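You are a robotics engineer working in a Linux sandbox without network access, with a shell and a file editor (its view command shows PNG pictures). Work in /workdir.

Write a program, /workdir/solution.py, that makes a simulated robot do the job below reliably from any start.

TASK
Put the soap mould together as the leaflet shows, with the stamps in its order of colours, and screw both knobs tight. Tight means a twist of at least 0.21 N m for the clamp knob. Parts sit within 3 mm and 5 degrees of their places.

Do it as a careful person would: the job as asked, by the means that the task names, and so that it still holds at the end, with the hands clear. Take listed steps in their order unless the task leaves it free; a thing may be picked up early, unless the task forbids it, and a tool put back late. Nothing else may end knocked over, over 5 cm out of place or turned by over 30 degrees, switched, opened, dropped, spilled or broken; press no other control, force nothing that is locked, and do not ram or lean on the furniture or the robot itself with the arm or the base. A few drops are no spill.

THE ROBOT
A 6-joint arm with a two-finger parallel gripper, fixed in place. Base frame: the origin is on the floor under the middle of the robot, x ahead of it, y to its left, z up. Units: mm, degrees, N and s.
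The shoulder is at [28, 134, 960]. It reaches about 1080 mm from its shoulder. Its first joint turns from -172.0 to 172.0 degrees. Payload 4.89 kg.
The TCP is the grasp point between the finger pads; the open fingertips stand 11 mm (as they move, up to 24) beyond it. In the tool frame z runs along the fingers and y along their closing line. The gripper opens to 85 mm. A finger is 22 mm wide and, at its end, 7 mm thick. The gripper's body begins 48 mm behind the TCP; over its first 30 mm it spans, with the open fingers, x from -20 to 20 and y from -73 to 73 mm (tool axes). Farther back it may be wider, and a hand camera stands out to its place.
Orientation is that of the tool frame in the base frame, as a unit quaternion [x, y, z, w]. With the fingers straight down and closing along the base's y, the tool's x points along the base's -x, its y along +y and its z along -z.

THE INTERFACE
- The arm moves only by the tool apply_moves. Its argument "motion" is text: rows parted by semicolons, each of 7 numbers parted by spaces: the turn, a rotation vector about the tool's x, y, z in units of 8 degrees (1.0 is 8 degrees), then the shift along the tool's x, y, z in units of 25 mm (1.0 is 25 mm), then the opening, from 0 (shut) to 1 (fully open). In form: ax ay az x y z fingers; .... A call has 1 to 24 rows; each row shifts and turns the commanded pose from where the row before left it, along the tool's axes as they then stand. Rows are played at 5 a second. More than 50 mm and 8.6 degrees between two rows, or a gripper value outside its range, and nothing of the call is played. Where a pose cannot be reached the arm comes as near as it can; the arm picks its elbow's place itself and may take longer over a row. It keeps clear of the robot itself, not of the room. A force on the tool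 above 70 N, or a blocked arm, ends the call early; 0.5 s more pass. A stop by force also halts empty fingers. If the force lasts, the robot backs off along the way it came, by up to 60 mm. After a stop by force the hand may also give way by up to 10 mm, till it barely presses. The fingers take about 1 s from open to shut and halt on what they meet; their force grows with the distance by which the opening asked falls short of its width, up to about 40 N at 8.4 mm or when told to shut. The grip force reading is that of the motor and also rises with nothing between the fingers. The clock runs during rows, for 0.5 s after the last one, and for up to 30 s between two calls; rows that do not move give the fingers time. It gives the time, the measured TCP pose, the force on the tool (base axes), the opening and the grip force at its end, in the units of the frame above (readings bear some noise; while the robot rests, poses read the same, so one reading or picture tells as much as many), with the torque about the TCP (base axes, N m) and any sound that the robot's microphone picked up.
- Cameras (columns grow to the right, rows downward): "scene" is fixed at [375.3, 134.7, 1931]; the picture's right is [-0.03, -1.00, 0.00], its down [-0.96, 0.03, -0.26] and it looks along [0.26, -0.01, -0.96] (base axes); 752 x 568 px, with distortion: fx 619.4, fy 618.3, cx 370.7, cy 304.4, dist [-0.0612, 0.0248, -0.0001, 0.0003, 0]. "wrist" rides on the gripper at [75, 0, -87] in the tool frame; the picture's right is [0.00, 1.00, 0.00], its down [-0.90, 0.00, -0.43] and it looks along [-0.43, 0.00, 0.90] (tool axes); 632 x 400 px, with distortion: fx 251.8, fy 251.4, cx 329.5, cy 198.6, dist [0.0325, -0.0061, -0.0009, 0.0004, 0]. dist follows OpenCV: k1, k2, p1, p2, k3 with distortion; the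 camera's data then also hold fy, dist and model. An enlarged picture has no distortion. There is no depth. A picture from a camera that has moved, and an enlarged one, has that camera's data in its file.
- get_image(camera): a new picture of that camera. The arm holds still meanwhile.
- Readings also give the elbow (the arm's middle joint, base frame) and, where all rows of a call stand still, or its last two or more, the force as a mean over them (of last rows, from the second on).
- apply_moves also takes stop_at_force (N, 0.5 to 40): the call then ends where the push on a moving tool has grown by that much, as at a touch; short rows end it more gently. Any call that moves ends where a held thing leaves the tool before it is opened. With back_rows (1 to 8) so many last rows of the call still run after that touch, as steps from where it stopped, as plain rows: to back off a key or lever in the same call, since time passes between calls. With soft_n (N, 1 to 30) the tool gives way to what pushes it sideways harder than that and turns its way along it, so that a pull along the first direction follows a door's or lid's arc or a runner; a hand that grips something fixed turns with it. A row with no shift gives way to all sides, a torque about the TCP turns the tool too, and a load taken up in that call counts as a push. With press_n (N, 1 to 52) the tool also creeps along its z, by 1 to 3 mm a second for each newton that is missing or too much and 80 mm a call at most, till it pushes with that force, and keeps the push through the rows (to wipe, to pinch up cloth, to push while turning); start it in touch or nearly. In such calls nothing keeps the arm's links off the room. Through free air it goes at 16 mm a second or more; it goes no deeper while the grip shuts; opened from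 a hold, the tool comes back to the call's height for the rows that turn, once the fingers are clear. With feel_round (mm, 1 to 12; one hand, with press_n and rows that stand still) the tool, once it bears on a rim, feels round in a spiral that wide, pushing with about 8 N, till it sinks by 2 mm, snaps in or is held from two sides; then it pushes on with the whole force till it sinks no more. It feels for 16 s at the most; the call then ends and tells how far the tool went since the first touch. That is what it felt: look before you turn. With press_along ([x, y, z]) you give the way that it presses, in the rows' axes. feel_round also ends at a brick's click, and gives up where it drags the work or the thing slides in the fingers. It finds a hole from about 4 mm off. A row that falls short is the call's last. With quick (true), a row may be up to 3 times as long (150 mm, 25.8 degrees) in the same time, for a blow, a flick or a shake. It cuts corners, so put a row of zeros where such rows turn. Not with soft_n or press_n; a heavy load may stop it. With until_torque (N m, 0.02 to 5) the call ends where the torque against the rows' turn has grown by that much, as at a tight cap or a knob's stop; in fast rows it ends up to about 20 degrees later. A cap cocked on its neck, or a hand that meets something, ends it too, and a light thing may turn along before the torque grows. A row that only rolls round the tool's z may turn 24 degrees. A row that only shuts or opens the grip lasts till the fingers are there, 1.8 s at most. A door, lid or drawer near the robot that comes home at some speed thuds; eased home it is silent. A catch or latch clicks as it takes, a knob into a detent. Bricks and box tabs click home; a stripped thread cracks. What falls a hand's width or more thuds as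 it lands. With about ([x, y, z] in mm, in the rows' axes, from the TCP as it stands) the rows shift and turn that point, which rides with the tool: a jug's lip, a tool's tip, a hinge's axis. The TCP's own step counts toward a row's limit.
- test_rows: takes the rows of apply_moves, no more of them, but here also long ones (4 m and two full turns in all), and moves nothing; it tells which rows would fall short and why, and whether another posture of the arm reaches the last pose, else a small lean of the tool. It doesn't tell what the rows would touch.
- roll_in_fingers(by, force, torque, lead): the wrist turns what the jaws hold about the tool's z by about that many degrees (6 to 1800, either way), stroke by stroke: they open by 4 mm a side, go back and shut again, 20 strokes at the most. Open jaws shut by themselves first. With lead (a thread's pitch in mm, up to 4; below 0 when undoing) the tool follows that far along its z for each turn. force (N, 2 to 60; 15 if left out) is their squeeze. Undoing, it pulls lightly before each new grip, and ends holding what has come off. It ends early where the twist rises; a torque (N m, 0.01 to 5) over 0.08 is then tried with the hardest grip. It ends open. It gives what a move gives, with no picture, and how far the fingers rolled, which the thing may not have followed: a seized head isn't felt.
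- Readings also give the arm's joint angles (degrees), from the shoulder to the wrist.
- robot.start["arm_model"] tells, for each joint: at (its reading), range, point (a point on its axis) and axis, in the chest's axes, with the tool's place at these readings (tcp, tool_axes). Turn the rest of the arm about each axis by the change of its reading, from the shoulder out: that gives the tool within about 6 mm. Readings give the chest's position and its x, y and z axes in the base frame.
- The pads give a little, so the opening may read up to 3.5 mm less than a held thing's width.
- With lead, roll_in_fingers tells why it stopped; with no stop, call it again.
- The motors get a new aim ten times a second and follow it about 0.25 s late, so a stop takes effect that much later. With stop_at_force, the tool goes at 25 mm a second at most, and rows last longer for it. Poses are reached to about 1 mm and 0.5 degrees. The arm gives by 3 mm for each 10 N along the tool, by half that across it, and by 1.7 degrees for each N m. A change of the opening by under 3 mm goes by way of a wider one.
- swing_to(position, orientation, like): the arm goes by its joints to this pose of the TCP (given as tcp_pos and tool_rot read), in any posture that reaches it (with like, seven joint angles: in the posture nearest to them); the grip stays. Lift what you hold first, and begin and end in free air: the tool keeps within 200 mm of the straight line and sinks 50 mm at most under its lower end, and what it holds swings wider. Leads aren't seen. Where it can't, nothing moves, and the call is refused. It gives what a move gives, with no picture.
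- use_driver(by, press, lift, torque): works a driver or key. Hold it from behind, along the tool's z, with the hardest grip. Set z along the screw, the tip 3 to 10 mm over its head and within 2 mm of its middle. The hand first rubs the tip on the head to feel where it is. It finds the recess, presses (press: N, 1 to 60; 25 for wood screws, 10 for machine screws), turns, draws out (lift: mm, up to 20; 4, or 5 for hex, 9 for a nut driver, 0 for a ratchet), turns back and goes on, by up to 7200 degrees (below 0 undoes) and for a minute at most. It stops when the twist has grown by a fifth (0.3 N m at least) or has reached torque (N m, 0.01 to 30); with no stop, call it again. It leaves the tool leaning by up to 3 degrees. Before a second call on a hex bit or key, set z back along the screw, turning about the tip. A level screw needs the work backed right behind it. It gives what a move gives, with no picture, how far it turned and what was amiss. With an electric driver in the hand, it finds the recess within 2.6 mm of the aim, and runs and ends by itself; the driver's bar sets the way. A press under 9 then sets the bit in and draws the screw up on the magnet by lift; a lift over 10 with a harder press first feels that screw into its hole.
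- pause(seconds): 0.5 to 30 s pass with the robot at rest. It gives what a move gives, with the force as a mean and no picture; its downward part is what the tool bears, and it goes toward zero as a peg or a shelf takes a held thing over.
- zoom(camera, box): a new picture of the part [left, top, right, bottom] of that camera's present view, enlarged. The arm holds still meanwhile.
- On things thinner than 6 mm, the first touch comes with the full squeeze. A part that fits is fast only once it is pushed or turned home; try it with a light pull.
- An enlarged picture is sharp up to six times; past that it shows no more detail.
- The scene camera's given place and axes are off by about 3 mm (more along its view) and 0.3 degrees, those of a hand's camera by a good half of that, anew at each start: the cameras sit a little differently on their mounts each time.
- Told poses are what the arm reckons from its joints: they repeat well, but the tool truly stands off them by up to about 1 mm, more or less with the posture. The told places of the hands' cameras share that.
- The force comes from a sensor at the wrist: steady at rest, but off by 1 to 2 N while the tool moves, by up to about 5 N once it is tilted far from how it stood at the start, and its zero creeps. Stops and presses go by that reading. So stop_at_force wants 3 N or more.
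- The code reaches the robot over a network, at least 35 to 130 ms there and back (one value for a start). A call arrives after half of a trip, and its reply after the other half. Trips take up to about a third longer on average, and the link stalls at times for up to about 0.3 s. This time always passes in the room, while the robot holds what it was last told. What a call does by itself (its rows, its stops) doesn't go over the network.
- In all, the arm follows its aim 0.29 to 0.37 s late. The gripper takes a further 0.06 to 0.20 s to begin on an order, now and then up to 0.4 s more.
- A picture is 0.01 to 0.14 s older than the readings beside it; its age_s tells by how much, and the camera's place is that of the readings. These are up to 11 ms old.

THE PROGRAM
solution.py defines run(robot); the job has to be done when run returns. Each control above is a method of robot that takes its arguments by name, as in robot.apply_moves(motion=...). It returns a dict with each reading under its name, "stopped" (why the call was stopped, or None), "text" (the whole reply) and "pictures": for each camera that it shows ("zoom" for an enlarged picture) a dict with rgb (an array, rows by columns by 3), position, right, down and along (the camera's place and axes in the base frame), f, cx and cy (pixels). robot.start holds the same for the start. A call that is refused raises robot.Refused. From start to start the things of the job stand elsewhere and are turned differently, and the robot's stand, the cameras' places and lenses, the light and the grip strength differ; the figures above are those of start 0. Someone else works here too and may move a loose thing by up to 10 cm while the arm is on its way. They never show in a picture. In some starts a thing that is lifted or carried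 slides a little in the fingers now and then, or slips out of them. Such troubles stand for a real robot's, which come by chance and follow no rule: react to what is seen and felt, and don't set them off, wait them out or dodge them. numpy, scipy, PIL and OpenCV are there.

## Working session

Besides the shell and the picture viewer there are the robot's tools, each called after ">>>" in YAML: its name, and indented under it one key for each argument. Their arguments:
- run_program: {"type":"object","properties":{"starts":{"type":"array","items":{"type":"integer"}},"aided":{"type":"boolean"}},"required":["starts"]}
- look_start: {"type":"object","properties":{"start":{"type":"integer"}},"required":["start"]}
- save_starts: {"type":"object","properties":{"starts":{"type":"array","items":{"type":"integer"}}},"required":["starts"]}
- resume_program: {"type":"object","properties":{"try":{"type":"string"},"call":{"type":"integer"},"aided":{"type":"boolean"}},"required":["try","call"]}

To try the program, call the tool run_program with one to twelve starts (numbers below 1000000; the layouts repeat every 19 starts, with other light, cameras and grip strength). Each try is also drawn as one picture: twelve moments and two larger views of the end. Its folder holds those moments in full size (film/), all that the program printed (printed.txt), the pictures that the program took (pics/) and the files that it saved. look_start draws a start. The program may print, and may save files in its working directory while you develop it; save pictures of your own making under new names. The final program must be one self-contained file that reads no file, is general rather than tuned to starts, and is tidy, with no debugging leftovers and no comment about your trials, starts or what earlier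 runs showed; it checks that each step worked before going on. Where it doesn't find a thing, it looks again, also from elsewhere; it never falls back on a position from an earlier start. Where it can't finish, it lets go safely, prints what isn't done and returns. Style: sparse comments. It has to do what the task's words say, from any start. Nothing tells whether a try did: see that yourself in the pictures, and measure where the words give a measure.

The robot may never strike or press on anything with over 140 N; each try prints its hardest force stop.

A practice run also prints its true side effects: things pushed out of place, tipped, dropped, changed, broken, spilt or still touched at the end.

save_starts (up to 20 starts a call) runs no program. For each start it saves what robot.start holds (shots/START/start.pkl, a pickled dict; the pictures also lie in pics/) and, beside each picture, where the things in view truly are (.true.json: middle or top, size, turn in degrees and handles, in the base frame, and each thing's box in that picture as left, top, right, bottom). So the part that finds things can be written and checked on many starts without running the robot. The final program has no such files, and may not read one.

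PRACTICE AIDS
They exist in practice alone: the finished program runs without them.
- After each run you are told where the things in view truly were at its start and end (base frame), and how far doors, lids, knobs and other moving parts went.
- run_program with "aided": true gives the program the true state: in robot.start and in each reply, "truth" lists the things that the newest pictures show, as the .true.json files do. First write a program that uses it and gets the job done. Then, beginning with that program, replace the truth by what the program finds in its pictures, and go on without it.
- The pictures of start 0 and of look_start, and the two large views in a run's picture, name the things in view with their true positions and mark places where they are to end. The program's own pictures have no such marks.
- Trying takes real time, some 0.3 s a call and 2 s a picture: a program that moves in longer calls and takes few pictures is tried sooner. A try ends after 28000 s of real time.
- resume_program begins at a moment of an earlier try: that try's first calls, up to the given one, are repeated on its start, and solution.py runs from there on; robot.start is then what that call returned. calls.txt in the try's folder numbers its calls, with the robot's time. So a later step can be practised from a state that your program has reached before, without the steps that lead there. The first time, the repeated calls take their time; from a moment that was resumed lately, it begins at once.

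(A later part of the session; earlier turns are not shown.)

View /workdir/v/a.png

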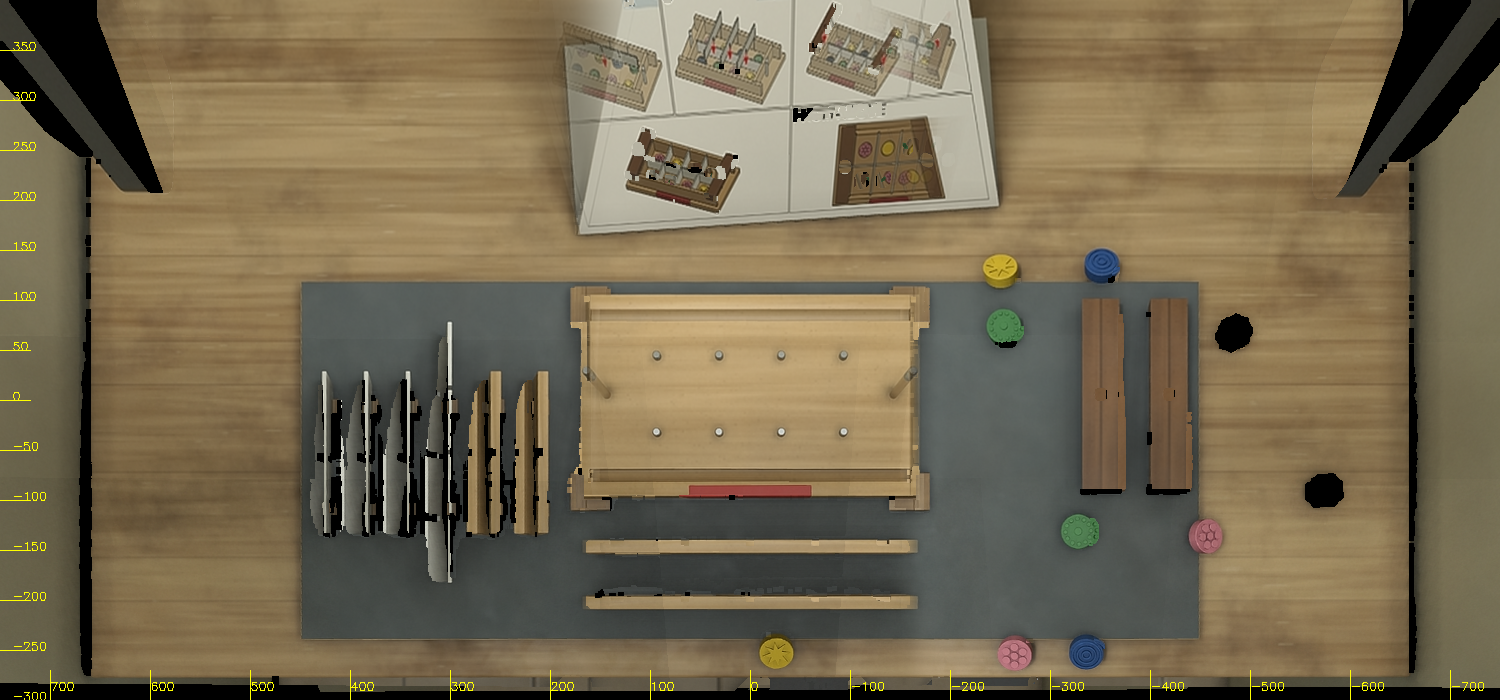

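```bash
cd /workdir
mkdir -p src; cat > src/a_geometry.py <<'E'
"""Assembles the soap mould from its leaflet. Units: mm, degrees, N; poses are 4 x 4 matrices."""
import itertools

import cv2
import numpy as np
from scipy import ndimage
from scipy.spatial.transform import Rotation

X, Y, Z = np.eye(3)


class Trouble(Exception):
    """A step went wrong in a way that a new look and a new try may mend."""


# ---------------------------------------------------------------- poses

def unit(v):
    return v / (np.linalg.norm(v, axis=-1, keepdims=True) + 1e-12)


def pose(rotation, position):
    T = np.eye(4)
    T[:3, :3], T[:3, 3] = rotation, position
    return T


def shift(x=0.0, y=0.0, z=0.0):
    return pose(np.eye(3), (x, y, z))


def turn(axis, degrees):
    return pose(cv2.Rodrigues(np.radians(degrees) * np.asarray(axis, float))[0], 0)


def twist(step):
    """The pose of a shift and a rotation vector in degrees."""
    return shift(*step[:3]) @ turn(step[3:], 1)


def inv(T):
    return pose(T[:3, :3].T, -T[:3, :3].T @ T[:3, 3])


def carry(T, points):
    return np.asarray(points, float) @ T[:3, :3].T + T[:3, 3]


def gap(A, B):
    """Shift and rotation vector from A to B, in A's axes."""
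    D = inv(A) @ B
    return np.r_[D[:3, 3], Rotation.from_matrix(D[:3, :3]).as_rotvec(degrees=True)]


def apart(A, B):
    step = gap(A, B)
    return np.linalg.norm(step[:3]), np.linalg.norm(step[3:])


def angle(u, v):
    return np.degrees(np.arccos(np.clip(unit(u) @ unit(v), -1, 1)))


def bearing(v):
    return np.degrees(np.arctan2(v[1], v[0]))


def swing(u, v):
    """The shortest turn that takes direction u to v."""
    axis = np.cross(u, v)
    return turn(unit(axis) if np.linalg.norm(axis) > 1e-9 else X, angle(u, v))


def about(point, T):
    return shift(*point) @ T @ shift(*-np.asarray(point, float))


def raised(T, height):
    return shift(z=height) @ T


def downward(position, heading, pitch=0.0):
    """A tool pose with the fingers down and the camera's side toward the heading."""
    return shift(*position) @ turn(Z, heading) @ turn(X, 180) @ turn(Y, pitch)


class Solid:
    """A box, or a cylinder round its own z."""

    def __init__(self, T, half, disc=False):
        self.T, self.half, self.disc = T, np.asarray(half, float), disc

    def moved(self, T):
        return Solid(T @ self.T, self.half, self.disc)

    def distance(self, points):
        local = np.abs((points - self.T[:3, 3]) @ self.T[:3, :3])
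        if self.disc:
            over = np.stack([np.hypot(local[..., 0], local[..., 1]), local[..., 2]], -1) - self.half[1:]
        else:
            over = local - self.half
        return np.sqrt((np.maximum(over, 0) ** 2).sum(-1)) + np.minimum(over.max(-1), 0)

    def hides(self, eye, points, grow=0.0):
        start = (eye - self.T[:3, 3]) @ self.T[:3, :3]
        way = (points - eye) @ self.T[:3, :3] + 1e-9
        half = self.half * ((0.85, 0.85, 1) if self.disc else 1) + grow
        a, b = (-half - start) / way, (half - start) / way
        enter, leave = np.minimum(a, b).max(-1), np.maximum(a, b).min(-1)
        return (enter < leave) & (enter < 1) & (leave > 0)

    def skin(self, spacing):
        """Points all over the surface."""
        axes = [np.linspace(-h, h, int(np.ceil(2 * h / spacing)) + 1) for h in self.half]
        grid = np.stack(np.meshgrid(*axes, indexing="ij"), -1).reshape(-1, 3)
        grid = grid[(np.abs(grid) >= self.half - 1e-6).any(1)]
        if self.disc:
            grid[:, :2] *= np.minimum(1, self.half[0] / (np.hypot(*grid[:, :2].T) + 1e-9))[:, None]
        return carry(self.T, grid)


def block(xs, ys, zs, disc=False):
    low, high = np.sort([xs, ys, zs], axis=1).T
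    return Solid(shift(*(low + high) / 2), (high - low) / 2, disc)


def room(points, radii, solids):
    """The least distance between some balls and some solids, counted up to 40 mm."""
    middle = (points.min(0) + points.max(0)) / 2
    spread = (np.linalg.norm(points - middle, axis=1) + radii).max()
    least = 40.0
    for solid in solids:
        if solid.distance(middle) - spread < least:
            least = min(least, (solid.distance(points) - radii).min())
    return least


E
cat > src/b_kit.py <<'E'
# ---------------------------------------------------------------- the kit
# The mould's frame lies in the middle of the base's top face, x pointing away from the red mark.
# A part's frame lies in its middle, x along its length, z up as it is fitted, slots toward +y.

MAT, TABLE = -18.0, -27.0
MAT_X, MAT_Y = (-238.0, 118.0), (-449.0, 449.0)
TABLE_X, TABLE_Y = (-275.0, 575.0), (-660.0, 660.0)
WALL_TOP = 40.0
STUD_Y, STUD_TOP = 139.0, 68.5
BENCH_HEIGHT = 740.0
COLOURS = ("green", "blue", "yellow", "pink")


def edge(a, b, normal_1, normal_2, spacing=4.0):
    """Rows of point, direction and the normals of the two faces that meet there."""
    a, b = np.asarray(a, float), np.asarray(b, float)
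    length = np.linalg.norm(b - a)
    margin = min(1.5, 0.3 * length) / length
    share = np.linspace(margin, 1 - margin, max(3, int(length / spacing)))[:, None]
    return np.hstack([a + share * (b - a), np.tile(np.r_[unit(b - a), normal_1, normal_2], (len(share), 1))])


def ring(centre, radius, face, count=36, wall=True, lobes=0.0):
    turns = np.arange(count) * 2 * np.pi / count

    def rim(t):
        return (radius - lobes * (1 - np.cos(8 * t)))[:, None] * np.c_[np.cos(t), np.sin(t), 0 * t]

    along = unit(rim(turns + 1e-3) - rim(turns - 1e-3))
    faces = np.tile(face, (count, 1))
    return np.hstack([centre + rim(turns), along, faces, np.cross(along, Z) if wall else faces])


def marking(xs, ys, spacing=4.0):
    corners = [(xs[i], ys[j], 0) for i, j in ((0, 0), (1, 0), (1, 1), (0, 1))]
    return [edge(a, b, Z, Z, spacing) for a, b in zip(corners, corners[1:] + corners[:1])]


def prism(outline, depth, axes=(X, Y, Z)):
    """The edges of a counter-clockwise outline drawn out along the third axis."""
    u, v, w = axes
    corners = [a * u + b * v for a, b in outline]
    lines = []
    for a, b, c in zip(corners, corners[1:] + corners[:1], corners[2:] + corners[:2]):
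        normal, following = unit(np.cross(b - a, w)), unit(np.cross(c - b, w))
        for face in (w, -w):
            lines.append(edge(a + face * depth / 2, b + face * depth / 2, face, normal))
        if np.cross(normal, following) @ w > 0:
            lines.append(edge(b - w * depth / 2, b + w * depth / 2, normal, following))
    return lines


def slotted(length, width, slots, depth, flipped=False):
    """A rectangle with slots, given as (place, width), in its upper side."""
    outline = [(-length / 2, -width / 2), (length / 2, -width / 2), (length / 2, width / 2)]
    for place, size in sorted(slots, reverse=True):
        outline += [(place + size / 2, width / 2), (place + size / 2, width / 2 - depth),
                    (place - size / 2, width / 2 - depth), (place - size / 2, width / 2)]
    outline.append((-length / 2, width / 2))
    return [(-a, -b) for a, b in outline] if flipped else outline


class Shape:
    def __init__(self, name, size, lines, material, twins=(), disc=False, slots=()):
        self.name, self.size, self.material = name, np.array(size, float), material
        self.edges = np.vstack(lines)
        self.line = np.concatenate([[i] * len(rows) for i, rows in enumerate(lines)])
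        self.twins = [np.eye(4)] + list(twins)  # turns that leave it the same
        self.disc, self.slots = disc, slots
        self.solid = Solid(np.eye(4), self.size / 2, disc)


def wall(name, size, slots):
    lines = prism(slotted(size[0], size[1], slots, 4), size[2])
    return Shape(name, size, lines, "wood", [turn(Y, 180)], slots=[place for place, _ in slots])


def divider(name, length, places, from_below):
    outline = slotted(length, 40, [(place, 4.5) for place in places], 20, from_below)
    return Shape(name, (length, 4, 40), prism(outline, 4, (X, Z, -Y)), "white", [turn(Z, 180)], slots=places)


def clamp_bar():
    lines = prism(slotted(185.4, 19.5, [(0, 169.5)], 7.5, True), 36, (X, Z, -Y))
    lines += [ring(9.75 * Z, 4.85, Z, 20, False), ring(-2.25 * Z, 4.85, -Z, 20, False)]
    return Shape("clamp bar", (185.4, 36, 19.5), lines, "brown", [turn(Z, 180)])


def stamp(colour):
    lines = [ring(4.5 * Z, 17, Z, 48), ring(-6 * Z, 17, -Z, 48)]
    return Shape(colour + " stamp", (34, 34, 12), lines, colour, disc=True)


def knob():
    lines = [ring(9 * Z, 6.3, Z, 24, False), ring(9 * Z, 4.2, Z, 24, False),
             ring(9 * Z, 17, Z, 64, False, 1.1), ring(-9 * Z, 17, -Z, 64, True, 1.1)]
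    return Shape("knob", (36, 36, 18), lines, "black", disc=True)


def mould_base():
    lines = marking((-97.9, 97.9), (-164.8, 164.8), 8) + marking((-97.9, -87.9), (-59.4, 59.4))[:3]
    for x in (-78, 78):
        lines += marking((x - 6.1, x + 6.1), (-155.6, 155.6), 8)
    lines += [ring((x, y, 6.45), 3, Z, 16, False) for x, y in PEGS]
    lines += [ring((0, y, STUD_TOP), 3, Z, 16, False) for y in (-STUD_Y, STUD_Y)]
    base = Shape("base", (196, 330, 18), lines, "wood")
    base.solid = block((-98, 98), (-165, 165), (MAT, 0))
    return base


PEGS = [(x, y) for x in (37, -37) for y in (90, 30, -30, -90)]  # in the leaflet's reading order
SIDE = wall("mould side", (309.4, 12, 45), [(-123, 10.5), (-60, 4.5), (0, 4.5), (60, 4.5), (123, 10.5)])
END = wall("mould end", (151, 10, 40), [(0, 4.5)])
LONG = divider("long divider", 243, (-60, 0, 60), False)
SHORT = divider("short divider", 151, (0,), True)
BAR, KNOB, BASE = clamp_bar(), knob(), mould_base()
STAMPS = {colour: stamp(colour) for colour in COLOURS}
LEAFLET = Shape("leaflet", (420, 297, 2), marking((-210, 210), (-148.5, 148.5), 10), "white")
KIT = {SIDE: 2, END: 2, LONG: 1, SHORT: 3, BAR: 2, KNOB: 2, **{shape: 2 for shape in STAMPS.values()}}


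def fixtures():
    """What stands fast, in the mould's frame."""
    solids = [block(TABLE_X, TABLE_Y, (TABLE - 60, TABLE)), block(MAT_X, MAT_Y, (TABLE - 5, MAT)), BASE.solid,
              block((TABLE_X[1] + 10, 800), (-800, 800), (-800, 1500))]
    for sign in (-1, 1):
        solids.append(block((-1500, 800), (sign * 672, sign * 900), (-800, 1500)))
        solids.append(block((-4, 4), (sign * STUD_Y - 4, sign * STUD_Y + 4), (0, STUD_TOP), True))
        solids += [block((x * 74, x * 111), (sign * 140, sign * 178), (MAT, MAT + 10)) for x in (-1, 1)]
    solids += [block((x - 3.5, x + 3.5), (y - 3.5, y + 3.5), (0, 6.5), True) for x, y in PEGS]
    for x, (y, slot) in itertools.product((-105, -15), zip((215, 259, 302, 341, 380, 419), (5.5, 5.5) + (2.5,) * 4)):
        solids += [block((x - 8, x + 8), (y + s * slot, y + s * (slot + 7)), (MAT, MAT + 13)) for s in (-1, 1)]
    return solids


E
cat > src/c_arm.py <<'E'
# ---------------------------------------------------------------- the arm

FULL_OPEN = 85.0
CAMERA_PITCH = 25.5
CAMERA = shift(75, 0, -87) @ turn(Y, -CAMERA_PITCH) @ turn(Z, 90)


def tip_length(opening):
    """How far the fingertips stand beyond the TCP."""
    return np.sqrt(57.5 ** 2 - (opening / 2 - 5.7) ** 2) - 33


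def finger_solids(opening):
    tip, inner = tip_length(opening), opening / 2
    solids = [block((-20, 20), (-38, 38), (-100, -62))]
    for s in (-1, 1):
        solids += [block((-11, 11), (s * inner, s * (inner + 7.5)), (tip - 18, tip)),
                   block((-11, 11), (s * inner, s * (inner + 14)), (tip - 37, tip - 18)),
                   block((-16, 16), (s * inner, s * (inner + 32)), (tip - 55, tip - 37)),
                   block((-20, 20), (s * 8, s * max(inner + 33, 54)), (-64, tip - 55)),
                   block((-14, 14), (s * 30, s * 75), (-96, -56))]
    return solids


def hand_balls(opening):
    """The hand as balls (points and radii) in the tool's frame."""
    solids = finger_solids(opening)
    points = np.vstack([solid.skin(5 if solid.half[0] < 12 else 12) for solid in solids])
    balls = np.array([(0, 0, -105, 42), (0, 0, -140, 42), (0, 0, -175, 42), (81, 0, -100, 23), (55, 0, -118, 14),
                      (-48, 0, -95, 21), (-48, 0, -118, 21)], float)
    return np.vstack([points, balls[:, :3]]), np.r_[np.zeros(len(points)), balls[:, 3]]


class Arm:
    UPPER, FORE, OFFSET, WRIST, TOOL = 425.0, 392.0, 134.0, 100.0, 242.0

    def __init__(self, robot):
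        self.robot = robot
        self.origin = np.add(robot.start["chest position"], robot.start["arm_model"]["point"][0])
        self.opening = FULL_OPEN
        self.read(robot.start)
        self.aim = self.T

    def read(self, reply):
        self.reply = reply
        self.T = pose(Rotation.from_quat(reply["tool_rot"]).as_matrix(), reply["tcp_pos"])
        self.force = np.array(reply.get("mean force", reply["contact_force"]))
        self.width = reply["gripper_width"]
        return reply

    def posture(self, T):
        """The last joint's angle and the links as balls, or None if T is out of reach."""
        z = T[:3, 2]
        wrist = T[:3, 3] - self.TOOL * z
        offset = wrist - self.origin
        if np.hypot(*offset[:2]) < 260:
            return None
        pan = np.arctan2(offset[1], offset[0]) - np.arcsin(self.OFFSET / np.hypot(*offset[:2]))
        ahead, left = np.array([np.cos(pan), np.sin(pan), 0]), np.array([-np.sin(pan), np.cos(pan), 0])
        if abs(z @ left) > 0.9:
            return None
        outward = unit(np.cross(z, left))
        knuckle = wrist - self.WRIST * outward
        span = knuckle - self.OFFSET * left - self.origin
        length = np.linalg.norm(span)
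        if not 190 < length < self.UPPER + self.FORE - 4:
            return None
        lift = np.arctan2(span @ ahead, span[2]) - np.arccos(
            (self.UPPER ** 2 + length ** 2 - self.FORE ** 2) / (2 * self.UPPER * length))
        elbow = self.origin + self.UPPER * (np.sin(lift) * ahead + np.cos(lift) * Z)
        roll = np.degrees(np.arctan2(z @ np.cross(-outward, T[:3, 0]), -outward @ T[:3, 0]))
        links = [(wrist + 60 * z, wrist - 30 * z, 3, 48), (wrist, knuckle - 30 * outward, 3, 48),
                 (knuckle, self.origin + span - 30 * left, 4, 50), (self.origin + span, elbow, 8, 48),
                 (elbow - 20 * left, elbow + 160 * left, 3, 68)]
        return (roll, np.vstack([np.linspace(a, b, n) for a, b, n, _ in links]),
                np.concatenate([[r] * n for _, _, n, r in links]))

    def reaches(self, T):
        found = self.posture(T)
        return found is not None and abs(found[0]) < 168

    def between(self, A, B, stride=45.0, sweep=8.0):
        """Poses from A to B in a straight line, the wrist rolling the way that its joint allows."""
        tilt = swing(A[:3, 2], B[:3, 2])
        lean = gap(np.eye(4), tilt)[3:]
        roll = gap(pose((tilt @ A)[:3, :3], 0), pose(B[:3, :3], 0))[5]
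        ends = self.posture(A), self.posture(B)
        if None not in ends:
            travel = ends[1][0] - ends[0][0]
            pan = bearing(B[:3, 3] - self.origin) - bearing(A[:3, 3] - self.origin)
            roll += 360 * round((travel - pan - roll) / 360)
        count = max(np.linalg.norm(B[:3, 3] - A[:3, 3]) / stride, (abs(roll) + np.linalg.norm(lean)) / sweep, 1)
        return [pose((turn(lean, s) @ A @ turn(Z, s * roll))[:3, :3], A[:3, 3] + s * (B[:3, 3] - A[:3, 3]))
                for s in np.linspace(0, 1, int(np.ceil(count)) + 1)[1:]]

    def play(self, poses, **options):
        """Moves through the poses, one row each. True if nothing ended the move early."""
        for first in range(0, len(poses), 24):
            rows = []
            for T in poses[first:first + 24]:
                step = gap(self.aim, T)
                rows.append(" ".join("%.5f" % v for v in (*step[3:] / 8, *step[:3] / 25, self.opening / FULL_OPEN)))
                self.aim = T
            reply = self.read(self.robot.apply_moves(motion="; ".join(rows), **options))
            if reply["stopped"] or "out of reach" in reply["text"]:
                self.aim = self.T
                return False
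        return True

    def move(self, *stops, stride=45.0, rest=0, **options):
        poses = [self.aim]
        for T in stops:
            poses += self.between(poses[-1], T, stride)
        return self.play(poses[1:] + [poses[-1]] * rest, **options)

    def travel(self, *stops, rest=0):
        """A move through free air; the reckoned aim is trimmed by the readings before and after it."""
        self.aim = self.aim @ twist(0.7 * gap(self.aim, self.T))
        return self.move(*stops, rest=rest)

    def settle(self, T, within=0.25):
        """Brings the tool as near to T as it will come. Each try starts higher, as small steps are ignored."""
        self.travel(T, rest=1)
        for _ in range(3):
            error = gap(self.T, T)
            if np.hypot(*error[:2]) < within and abs(error[2]) < 1 and np.abs(error[3:]).max() < 0.2:
                break
            self.aim = self.T
            self.play([raised(T, 3), raised(T, 1.5), T, T])

    def set_fingers(self, opening):
        self.opening = float(np.clip(opening, 0, FULL_OPEN))
        self.play([self.aim])

    def still(self):
        """The force at rest."""
        self.play([self.aim] * 2)
        return self.force


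E
cat > src/d_vision.py <<'E'
# ---------------------------------------------------------------- pictures and edge fitting

class View:
    """An enlarged picture from the hand's camera."""

    def __init__(self, picture, eye, opening):
        self.eye, self.opening, self.rgb = eye, opening, picture["rgb"]
        axes = np.array([picture["right"], picture["down"], picture["along"]], float).T
        self.told = pose(Rotation.from_matrix(axes).as_matrix(), picture["position"])
        self.f, self.centre = picture["f"], np.array([picture["cx"], picture["cy"]])
        self.levels = {}

    @property
    def T(self):
        return self.told @ self.eye.error

    @property
    def tool(self):
        return self.told @ inv(self.eye.mount)

    def level(self, n):
        if n not in self.levels:
            self.levels[n] = cv2.pyrDown(self.level(n - 1)) if n else self.rgb.astype(np.float32)
        return self.levels[n]

    def project(self, points):
        local = carry(inv(self.T), points)
        return local[..., :2] / np.maximum(local[..., 2:], 1) * self.f + self.centre

    def ray(self, pixel):
        return self.T[:3, :3] @ np.r_[(np.asarray(pixel) - self.centre) / self.f, 1]

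    def frames(self, pixels, border=4):
        return ((pixels > border) & (pixels < np.array(self.rgb.shape[1::-1]) - 1 - border)).all(-1)

    def shows(self, points, solids=(), grow=1.0):
        """Which points lie in the picture with neither the fingers nor the solids before them."""
        seen = self.frames(self.project(points))
        eye, tool = self.T[:3, 3], self.tool
        for solid in [part.moved(tool) for part in finger_solids(self.opening)] + list(solids):
            if seen.any():
                seen[seen] = ~solid.hides(eye, points[seen], grow)
        return seen

    def colours(self, points):
        pixels = self.project(points).astype(np.float32)[None]
        return cv2.remap(self.level(0), pixels[..., 0], pixels[..., 1], cv2.INTER_LINEAR)[0]


class Eye:
    """The hand's camera: where it is told to sit, and how far it truly sits from there."""

    def __init__(self, robot, arm):
        self.robot, self.arm = robot, arm
        self.lens = robot.start["pictures"]["wrist"]
        self.size = np.array(self.lens["rgb"].shape[1::-1], float)
        self.error, self.mount, self.mounts = np.eye(4), CAMERA, []

    def zoom(self, middle, times):
        half = self.size / times / 2
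        middle = np.clip(middle, half, self.size - half)
        reply = self.robot.zoom(camera="wrist", box=[float(v) for v in (*middle - half, *middle + half)])
        view = View(reply["pictures"]["zoom"], self, self.arm.width)
        self.mounts.append(gap(CAMERA, inv(self.arm.T) @ view.told))
        self.mount = CAMERA @ twist(np.median(self.mounts, axis=0))
        return view

    def pixels(self, tool, points):
        local = carry(inv(tool @ self.mount), points)
        flat = local[..., :2] / np.maximum(local[..., 2:], 1)
        spread = (flat ** 2).sum(-1, keepdims=True)
        k1, k2 = self.lens["dist"][:2]
        warp = 1 + k1 * np.minimum(spread, 2.5) + k2 * np.minimum(spread, 2.5) ** 2
        return flat * warp * self.lens["f"] + (self.lens["cx"], self.lens["cy"])

    def shoot(self, points, least=2.5, most=6.0):
        """As few pictures as hold the points, each enlarged at least so many times."""
        pixels = self.pixels(self.arm.T, points)
        pixels = pixels[((pixels > 0) & (pixels < self.size)).all(1)]
        if not len(pixels):
            return []
        low, high = pixels.min(0) - 7, pixels.max(0) + 7
        counts = np.ceil((high - low) / self.size * least).astype(int)
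        cell = (high - low) / counts
        times = min(most, (self.size / cell).min())
        middles = [low + cell * (np.array(index) + 0.5) for index in np.ndindex(*counts)]
        return [self.zoom(m, times) for m in middles if (np.abs(pixels - m) < cell / 2).all(1).any()]

    def panorama(self):
        return [self.zoom(self.size * (u, v), 2.4) for v in (0.21, 0.6) for u in (0.3, 0.7)]


class Trace:
    """The edges of a shape that one view shows, and the picture's contrast across them."""
    STEP = 0.5

    def __init__(self, shape, T, view, solids):
        self.view = view
        eye = carry(inv(T), view.T[:3, 3])
        sight = unit(eye - shape.edges[:, :3])
        facing = np.maximum((sight * shape.edges[:, 6:9]).sum(1), (sight * shape.edges[:, 9:]).sum(1))
        keep = (facing > 0.07) & (np.abs((sight * shape.edges[:, 3:6]).sum(1)) < 0.93)
        if not shape.disc:
            keep &= ~shape.solid.hides(eye, shape.edges[:, :3], -0.4)
        keep[keep] = view.shows(carry(T, shape.edges[keep, :3]), solids, 0.8)
        self.edges, self.line = shape.edges[keep], shape.line[keep]

    def scan(self, T, reach):
        view = self.view
        points = carry(T, self.edges[:, :3])
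        self.origin = view.project(points)
        along = unit(view.project(points + self.edges[:, 3:6] @ T[:3, :3].T) - self.origin)
        self.across = along[:, ::-1] * (1, -1)
        self.scale = view.f / np.median(carry(inv(view.T), points)[:, 2])
        self.reach = max(2.0, reach * self.scale)
        level = int(np.clip(np.ceil(np.log2(self.reach / 14)), 0, 3))
        self.grain = 2 ** level
        count = int((self.reach / self.grain + 3) / self.STEP)
        steps = np.arange(-count, count + 1) * self.STEP
        self.offsets = steps * self.grain
        line = (self.origin / self.grain)[:, None] + steps[:, None] * self.across[:, None]
        profile = 0
        for aside in (-1.2, 0, 1.2):
            grid = (line + aside * along[:, None]).astype(np.float32)
            profile = profile + cv2.remap(view.level(level), grid[..., 0], grid[..., 1], cv2.INTER_CUBIC,
                                          borderMode=cv2.BORDER_REPLICATE) / 3
        slope = ndimage.gaussian_filter1d(profile, 0.75 / self.STEP, axis=1, order=1) / self.STEP
        light = ndimage.uniform_filter1d(profile.mean(2), 9, axis=1)
        self.contrast = np.linalg.norm(slope, axis=2) / (light + 40)
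        self.strength = self.contrast ** 2 / (self.contrast ** 2 + 0.03 ** 2)

    def match(self):
        """For each sample the offset of the likeliest edge, and its strength."""
        c = self.contrast
        peak = np.zeros(c.shape, bool)
        peak[:, 1:-1] = (c[:, 1:-1] >= c[:, :-2]) & (c[:, 1:-1] > c[:, 2:])
        merit = peak * self.strength * c ** 0.3 * np.exp(-(self.offsets / self.reach) ** 2)
        best = np.clip(merit.argmax(1), 1, c.shape[1] - 2)
        rows = np.arange(len(best))
        before, at, after = c[rows, best - 1], c[rows, best], c[rows, best + 1]
        fine = np.clip((before - after) / (2 * (before - 2 * at + after) - 1e-9), -1, 1)
        return self.offsets[best] + fine * self.STEP * self.grain, self.strength[rows, best] * peak[rows, best]

    def slopes(self, T):
        """Pixels across each edge for a step of the part (six numbers) and of the camera (six more)."""
        to_camera = inv(self.view.T) @ T
        local = carry(to_camera, self.edges[:, :3])
        sideways = -(self.across * local[:, :2]).sum(1) / local[:, 2]
        push = np.c_[self.across, sideways] * self.view.f / local[:, 2:]
        own = push @ to_camera[:3, :3]
        return np.hstack([own, np.radians(np.cross(self.edges[:, :3], own)), -push, -np.radians(np.cross(local, push))])


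def traces_of(shape, T, views, solids):
    near = [s for s in solids if s.distance(T[:3, 3]) < shape.size.max() / 2 + 120
            and (s.T[2, 3] + np.abs(s.T[2, :3]) @ s.half > T[2, 3] - shape.size.min() / 2 + 2)]
    traces = [Trace(shape, T, view, near) for view in views
              if view.frames(view.project(carry(T, shape.edges[::7, :3]))).any()]
    return [trace for trace in traces if len(trace.edges) > 5]


def slide(traces, T, moves, reach):
    """Of some small steps of the part, the one that lays most of its edges on contrast."""
    total = np.zeros(len(moves))
    for trace in traces:
        trace.scan(T, reach)
        index = np.rint((trace.slopes(T)[:, :6] @ moves.T - trace.offsets[0]) / (trace.STEP * trace.grain))
        inside = (index >= 0) & (index < len(trace.offsets))
        merit = trace.strength * np.minimum(trace.contrast / 0.15, 1) ** 0.5
        found = np.take_along_axis(merit, np.where(inside, index, 0).astype(int), 1) * inside
        total += (found / np.sqrt(np.bincount(trace.line)[trace.line])[:, None]).sum(0)
    return moves[np.argmax(total - 1e-3 * np.linalg.norm(moves, axis=1))]


def support(traces, T):
    """The share of the visible edges that the pictures bear out; short edges count for more than their length."""
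    hits, weights = [], []
    for trace in traces:
        trace.scan(T, 0.8)
        offset, strength = trace.match()
        hits.append(np.minimum(strength / 0.5, 1) * (np.abs(offset) < max(1.3, 0.55 * trace.scale)))
        weights.append(1 / np.sqrt(np.bincount(trace.line)[trace.line]))
    return np.average(np.concatenate(hits), weights=np.concatenate(weights)) if hits else 0.0


def fit(shape, T, views, solids=(), slack=(3, 3, 1, 1, 1, 2), search=0.0, reaches=(2, 1.2, 0.7, 0.5), eye=None):
    """Lays a shape's edges on those in the views. Gives its pose and their support.

    slack is how far the pose may be from T, along and round its own axes; search is the radius of a first
    search over the table; with eye, that camera's error is fitted too.
    """
    traces = traces_of(shape, T, views, solids)
    if not traces:
        return T, 0.0
    if search:
        span = np.linspace(-search, search, 2 * int(min(search / 0.6, 12)) + 1)
        moves = np.array([(x, y, 0) for x in span for y in span]) @ T[:3, :3]
        T = T @ twist(slide(traces, T, np.hstack([moves, 0 * moves]), 1.3 * search))
        traces = traces_of(shape, T, views, solids) or traces
    guess, count = T, 12 if eye else 6
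    stiffness = 1 / np.r_[slack, 2, 2, 2, 0.3, 0.3, 0.3][:count] ** 2
    for reach in reaches:
        slopes, offsets, weights, widths = [], [], [], []
        for trace in traces:
            trace.scan(T, reach)
            offset, strength = trace.match()
            noise = np.hypot(0.5 * trace.grain, 0.12 * trace.scale)
            slopes.append(trace.slopes(T)[:, :count] / noise)
            offsets.append(offset / noise)
            weights.append(strength ** 2 / np.sqrt(np.bincount(trace.line)[trace.line]))
            widths.append(np.full(len(offset), max(1.0, 0.25 * trace.reach / noise)))
        slopes, offsets, weights, widths = map(np.concatenate, (slopes, offsets, weights, widths))
        drift = np.r_[gap(guess, T), gap(np.eye(4), eye.error) if eye else []]
        step = np.zeros(count)
        for loosen in (3, 2, 1.4, 1, 1):
            trust = weights / (1 + ((offsets - slopes @ step) / (widths * loosen)) ** 2) ** 2
            step = np.linalg.solve(slopes.T @ (slopes * trust[:, None]) + np.diag(stiffness),
                                   slopes.T @ (trust * offsets) - stiffness * drift)
        T = T @ twist(step[:6])
        if eye:
            eye.error = eye.error @ twist(step[6:])
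    return T, support(traces, T)


E
cat > dev/build.py <<'E'
import sys,glob
src=''.join(open(f).read() for f in sorted(glob.glob('/workdir/src/*.py')))
open('/workdir/dev/lib.py','w').write(src)
for h in sys.argv[1:]: src+='\n\n'+open('/workdir/dev/'+h+'.py').read()
open('/workdir/solution.py','w').write(src.rstrip()+'\n')
compile(src,'solution','exec')
E
cat > dev/collect.py <<'E'
import pickle
def run(robot):
    arm=Arm(robot); eye=Eye(robot,arm); out={'start':{k:v for k,v in robot.start.items()},'sets':[]}
    def keep(tag,views):
        out['sets'].append((tag,[dict(rgb=cv2.imencode('.png',v.rgb)[1],told=v.told,f=v.f,centre=v.centre,opening=v.opening,tool=arm.T,joints=arm.reply['joint angles']) for v in views]))
    arm.travel(pose(arm.T[:3,:3],[*arm.T[:2,3],1120]),downward((560,220,1200),180,8),rest=1); keep('first',eye.panorama())
    ld=[t for t in robot.start['truth'] if t['name']=='long divider'][0]['centre']
    M=shift(ld[0]+60,ld[1]-302,767); out['M']=M
    def cam_at(p,heading,pitch):
        T=downward((0,0,0),heading,pitch); return shift(*(np.array(p)-carry(T,CAMERA[:3,3])))@T
    pts=carry(M,BASE.edges[:,:3])
    for x,y,z,h,p in ((-110,0,290,180,0),(-40,110,250,105,0),(-40,-110,250,255,0),(-60,0,230,180,12),(-190,0,260,180,-12)):
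        T=cam_at(carry(M,(x,y,z)),h,p); print(arm.reaches(T),arm.travel(T,rest=1),np.round(arm.posture(arm.T)[0],1),arm.reply['joint angles'])
        keep('cal',eye.shoot(pts,2.2))
    for x,y in ((-170,0),(-170,380),(60,380),(60,0),(60,-380),(-170,-380)):
        p=carry(M,(x,y,470)); h=180; pitch=10
        for k in range(40):
            T=cam_at(p,h,pitch)
            if arm.reaches(T): break
            p[:2]+=unit(arm.origin[:2]-p[:2])*10; pitch=max(pitch-1.5,-15)
        print(x,y,k,arm.travel(T,rest=1)); keep('survey',eye.panorama())
    arm.travel(cam_at(carry(M,(-70,0,400)),180,-25),rest=1)
    keep('leaflet',eye.shoot(carry(M,[(x,y,z) for x,z in ((150,-27),(370,240)) for y in (-270,270)]),1.0)+eye.shoot(carry(M,[(x,y,z) for x,z in ((160,-27),(260,80)) for y in (-230,20)]),1.0))
    out['mount']=eye.mount
    pickle.dump(out,open('survey.pkl','wb'))
E
python3 dev/build.py collect
```

```text
(no output)
```

>>> run_program:
  starts: [0,3]
  aided: true

```text
start 0: the program ran to its end; ended at 36 s after 55 calls; force stops 0; side effects: none; picture: runs/009_start0/film.png
truly, at the start (base frame, mm): mould side middle [689.0, 108.0, 771.0], turned 89.0 degrees; mould end middle [726.0, 628.0, 765.0], turned 55.0 degrees; clamp bar middle [815.0, -225.0, 759.0], turned -90.0 degrees; mould side middle [615.0, 125.0, 771.0], turned -90.0 degrees; mould end middle [853.0, 543.0, 769.0], turned 94.0 degrees; clamp bar middle [900.0, -338.0, 751.0], turned 134.0 degrees; long divider middle [755.0, 427.0, 769.0], turned 0.0 degrees; short divider middle [755.0, 466.0, 769.0], turned 0.0 degrees; short divider middle [755.0, 505.0, 769.0], turned 0.0 degrees; short divider middle [755.0, 544.0, 769.0], turned 0.0 degrees; flower stamp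 middle [801.0, -147.0, 755.0], turned 61.0 degrees; star stamp middle [651.0, -426.0, 746.0], turned -119.0 degrees; ring stamp middle [579.0, -259.0, 755.0], turned -43.0 degrees; pearl stamp middle [1020.0, -183.0, 746.0], turned -11.0 degrees; ring stamp middle [601.0, -173.0, 755.0], turned 128.0 degrees; pearl stamp middle [720.0, -399.0, 746.0], turned -21.0 degrees
truly, at the end (base frame, mm): mould side middle [689.0, 108.0, 771.0], turned 89.0 degrees; mould end middle [726.0, 628.0, 765.0], turned 55.0 degrees; clamp bar middle [815.0, -225.0, 759.0], turned -90.0 degrees; mould side middle [615.0, 125.0, 771.0], turned -90.0 degrees; mould end middle [853.0, 543.0, 769.0], turned 94.0 degrees; clamp bar middle [900.0, -338.0, 751.0], turned 134.0 degrees; long divider middle [755.0, 427.0, 769.0], turned 0.0 degrees; short divider middle [755.0, 466.0, 769.0], turned 0.0 degrees; short divider middle [755.0, 505.0, 769.0], turned 0.0 degrees; short divider middle [755.0, 544.0, 769.0], turned 0.0 degrees; star stamp middle [651.0, -426.0, 746.0], turned -119.0 degrees; ring stamp middle [579.0, -259.0, 755.0], turned -43.0 degrees; pearl stamp middle [1020.0, -183.0, 746.0], turned -11.0 degrees; pearl stamp middle [720.0, -399.0, 746.0], turned -21.0 degrees; star stamp middle [914.0, -92.0, 755.0], turned 135.0 degrees; clamp knob middle [868.0, -169.0, 758.0], turned -118.0 degrees
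True True -0.7 [-0.7, 34.3, 0.0, 70.1, 104.3, 90.1, -0.7]
True True 77.4 [2.2, 38.9, 0.0, 68.8, 107.8, 90.0, 77.4]
True True -78.6 [-3.7, 37.3, 0.0, 71.5, 108.7, 89.7, -78.6]
True True -1.0 [-0.7, 48.5, 0.0, 54.6, 91.2, 90.3, -0.9]
True True -0.8 [-0.7, 21.9, 0.0, 95.6, 129.5, 90.0, -0.8]
-170 0 0 True
-170 380 5 True
60 380 19 True
60 0 9 True
60 -380 11 True
-170 -380 0 True

start 3: the program ran to its end; ended at 36 s after 55 calls; force stops 0; side effects: none; picture: runs/009_start3/film.png
truly, at the start (base frame, mm): mould side middle [617.0, 175.0, 771.0], turned -90.0 degrees; mould end middle [705.0, 390.0, 769.0], turned 0.0 degrees; clamp bar middle [902.0, -168.0, 755.0], turned -77.0 degrees; mould side middle [565.0, 175.0, 771.0], turned -90.0 degrees; mould end middle [717.0, 655.0, 745.0], turned 176.0 degrees; clamp bar middle [765.0, -241.0, 759.0], turned -90.0 degrees; long divider middle [705.0, 477.0, 769.0], turned 0.0 degrees; short divider middle [705.0, 516.0, 769.0], turned 0.0 degrees; short divider middle [705.0, 555.0, 769.0], turned 0.0 degrees; short divider middle [705.0, 594.0, 769.0], turned 0.0 degrees; flower stamp middle [771.0, -364.0, 746.0], turned -113.0 degrees; star stamp middle [593.0, -240.0, 755.0], turned -166.0 degrees; ring stamp middle [637.0, -354.0, 746.0], turned -149.0 degrees; pearl stamp middle [543.0, -109.0, 755.0], turned -8.0 degrees; ring stamp middle [507.0, 24.0, 746.0], turned -21.0 degrees; pearl stamp middle [516.0, 167.0, 752.0], turned -90.0 degrees
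truly, at the end (base frame, mm): mould side middle [617.0, 175.0, 771.0], turned -90.0 degrees; mould end middle [705.0, 390.0, 769.0], turned 0.0 degrees; clamp bar middle [902.0, -168.0, 755.0], turned -77.0 degrees; mould side middle [565.0, 175.0, 771.0], turned -90.0 degrees; mould end middle [717.0, 655.0, 745.0], turned 176.0 degrees; clamp bar middle [765.0, -241.0, 759.0], turned -90.0 degrees; long divider middle [705.0, 477.0, 769.0], turned 0.0 degrees; short divider middle [705.0, 516.0, 769.0], turned 0.0 degrees; short divider middle [705.0, 555.0, 769.0], turned 0.0 degrees; short divider middle [705.0, 594.0, 769.0], turned 0.0 degrees; flower stamp middle [771.0, -364.0, 746.0], turned -113.0 degrees; ring stamp middle [637.0, -354.0, 746.0], turned -149.0 degrees; pearl stamp middle [543.0, -109.0, 755.0], turned -8.0 degrees; ring stamp middle [507.0, 24.0, 746.0], turned -21.0 degrees; pearl stamp middle [516.0, 167.0, 752.0], turned -90.0 degrees; flower stamp middle [890.0, -331.0, 746.0], turned -125.0 degrees
True True 3.4 [3.4, 29.0, 0.0, 78.7, 107.7, 90.0, 3.4]
True True 81.6 [6.5, 34.1, 0.0, 76.7, 110.6, 90.1, 81.6]
True True -74.9 [0.2, 31.5, 0.0, 81.1, 112.7, 89.8, -74.8]
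True True 3.3 [3.2, 42.7, 0.0, 64.9, 95.6, 89.6, 3.3]
True True 4.0 [4.1, 17.3, 0.0, 102.1, 131.7, 90.8, 4.1]
-170 0 0 True
-170 380 4 True
60 380 17 True
60 0 7 True
60 -380 7 True
-170 -380 0 True
```

```bash
cd /workdir; ls; wc -l src/*.py dev/*.py
```

```text
dev
pics
runs
shots
solution.py
src
start0
v
  137 src/a_geometry.py
  135 src/b_kit.py
  140 src/c_arm.py
  224 src/d_vision.py
    6 dev/build.py
   25 dev/collect.py
   49 dev/ex_head.py
  636 dev/lib.py
   19 dev/m1.py
   34 dev/m2.py
   57 dev/meas.py
   29 dev/vw.py
 1491 total
```

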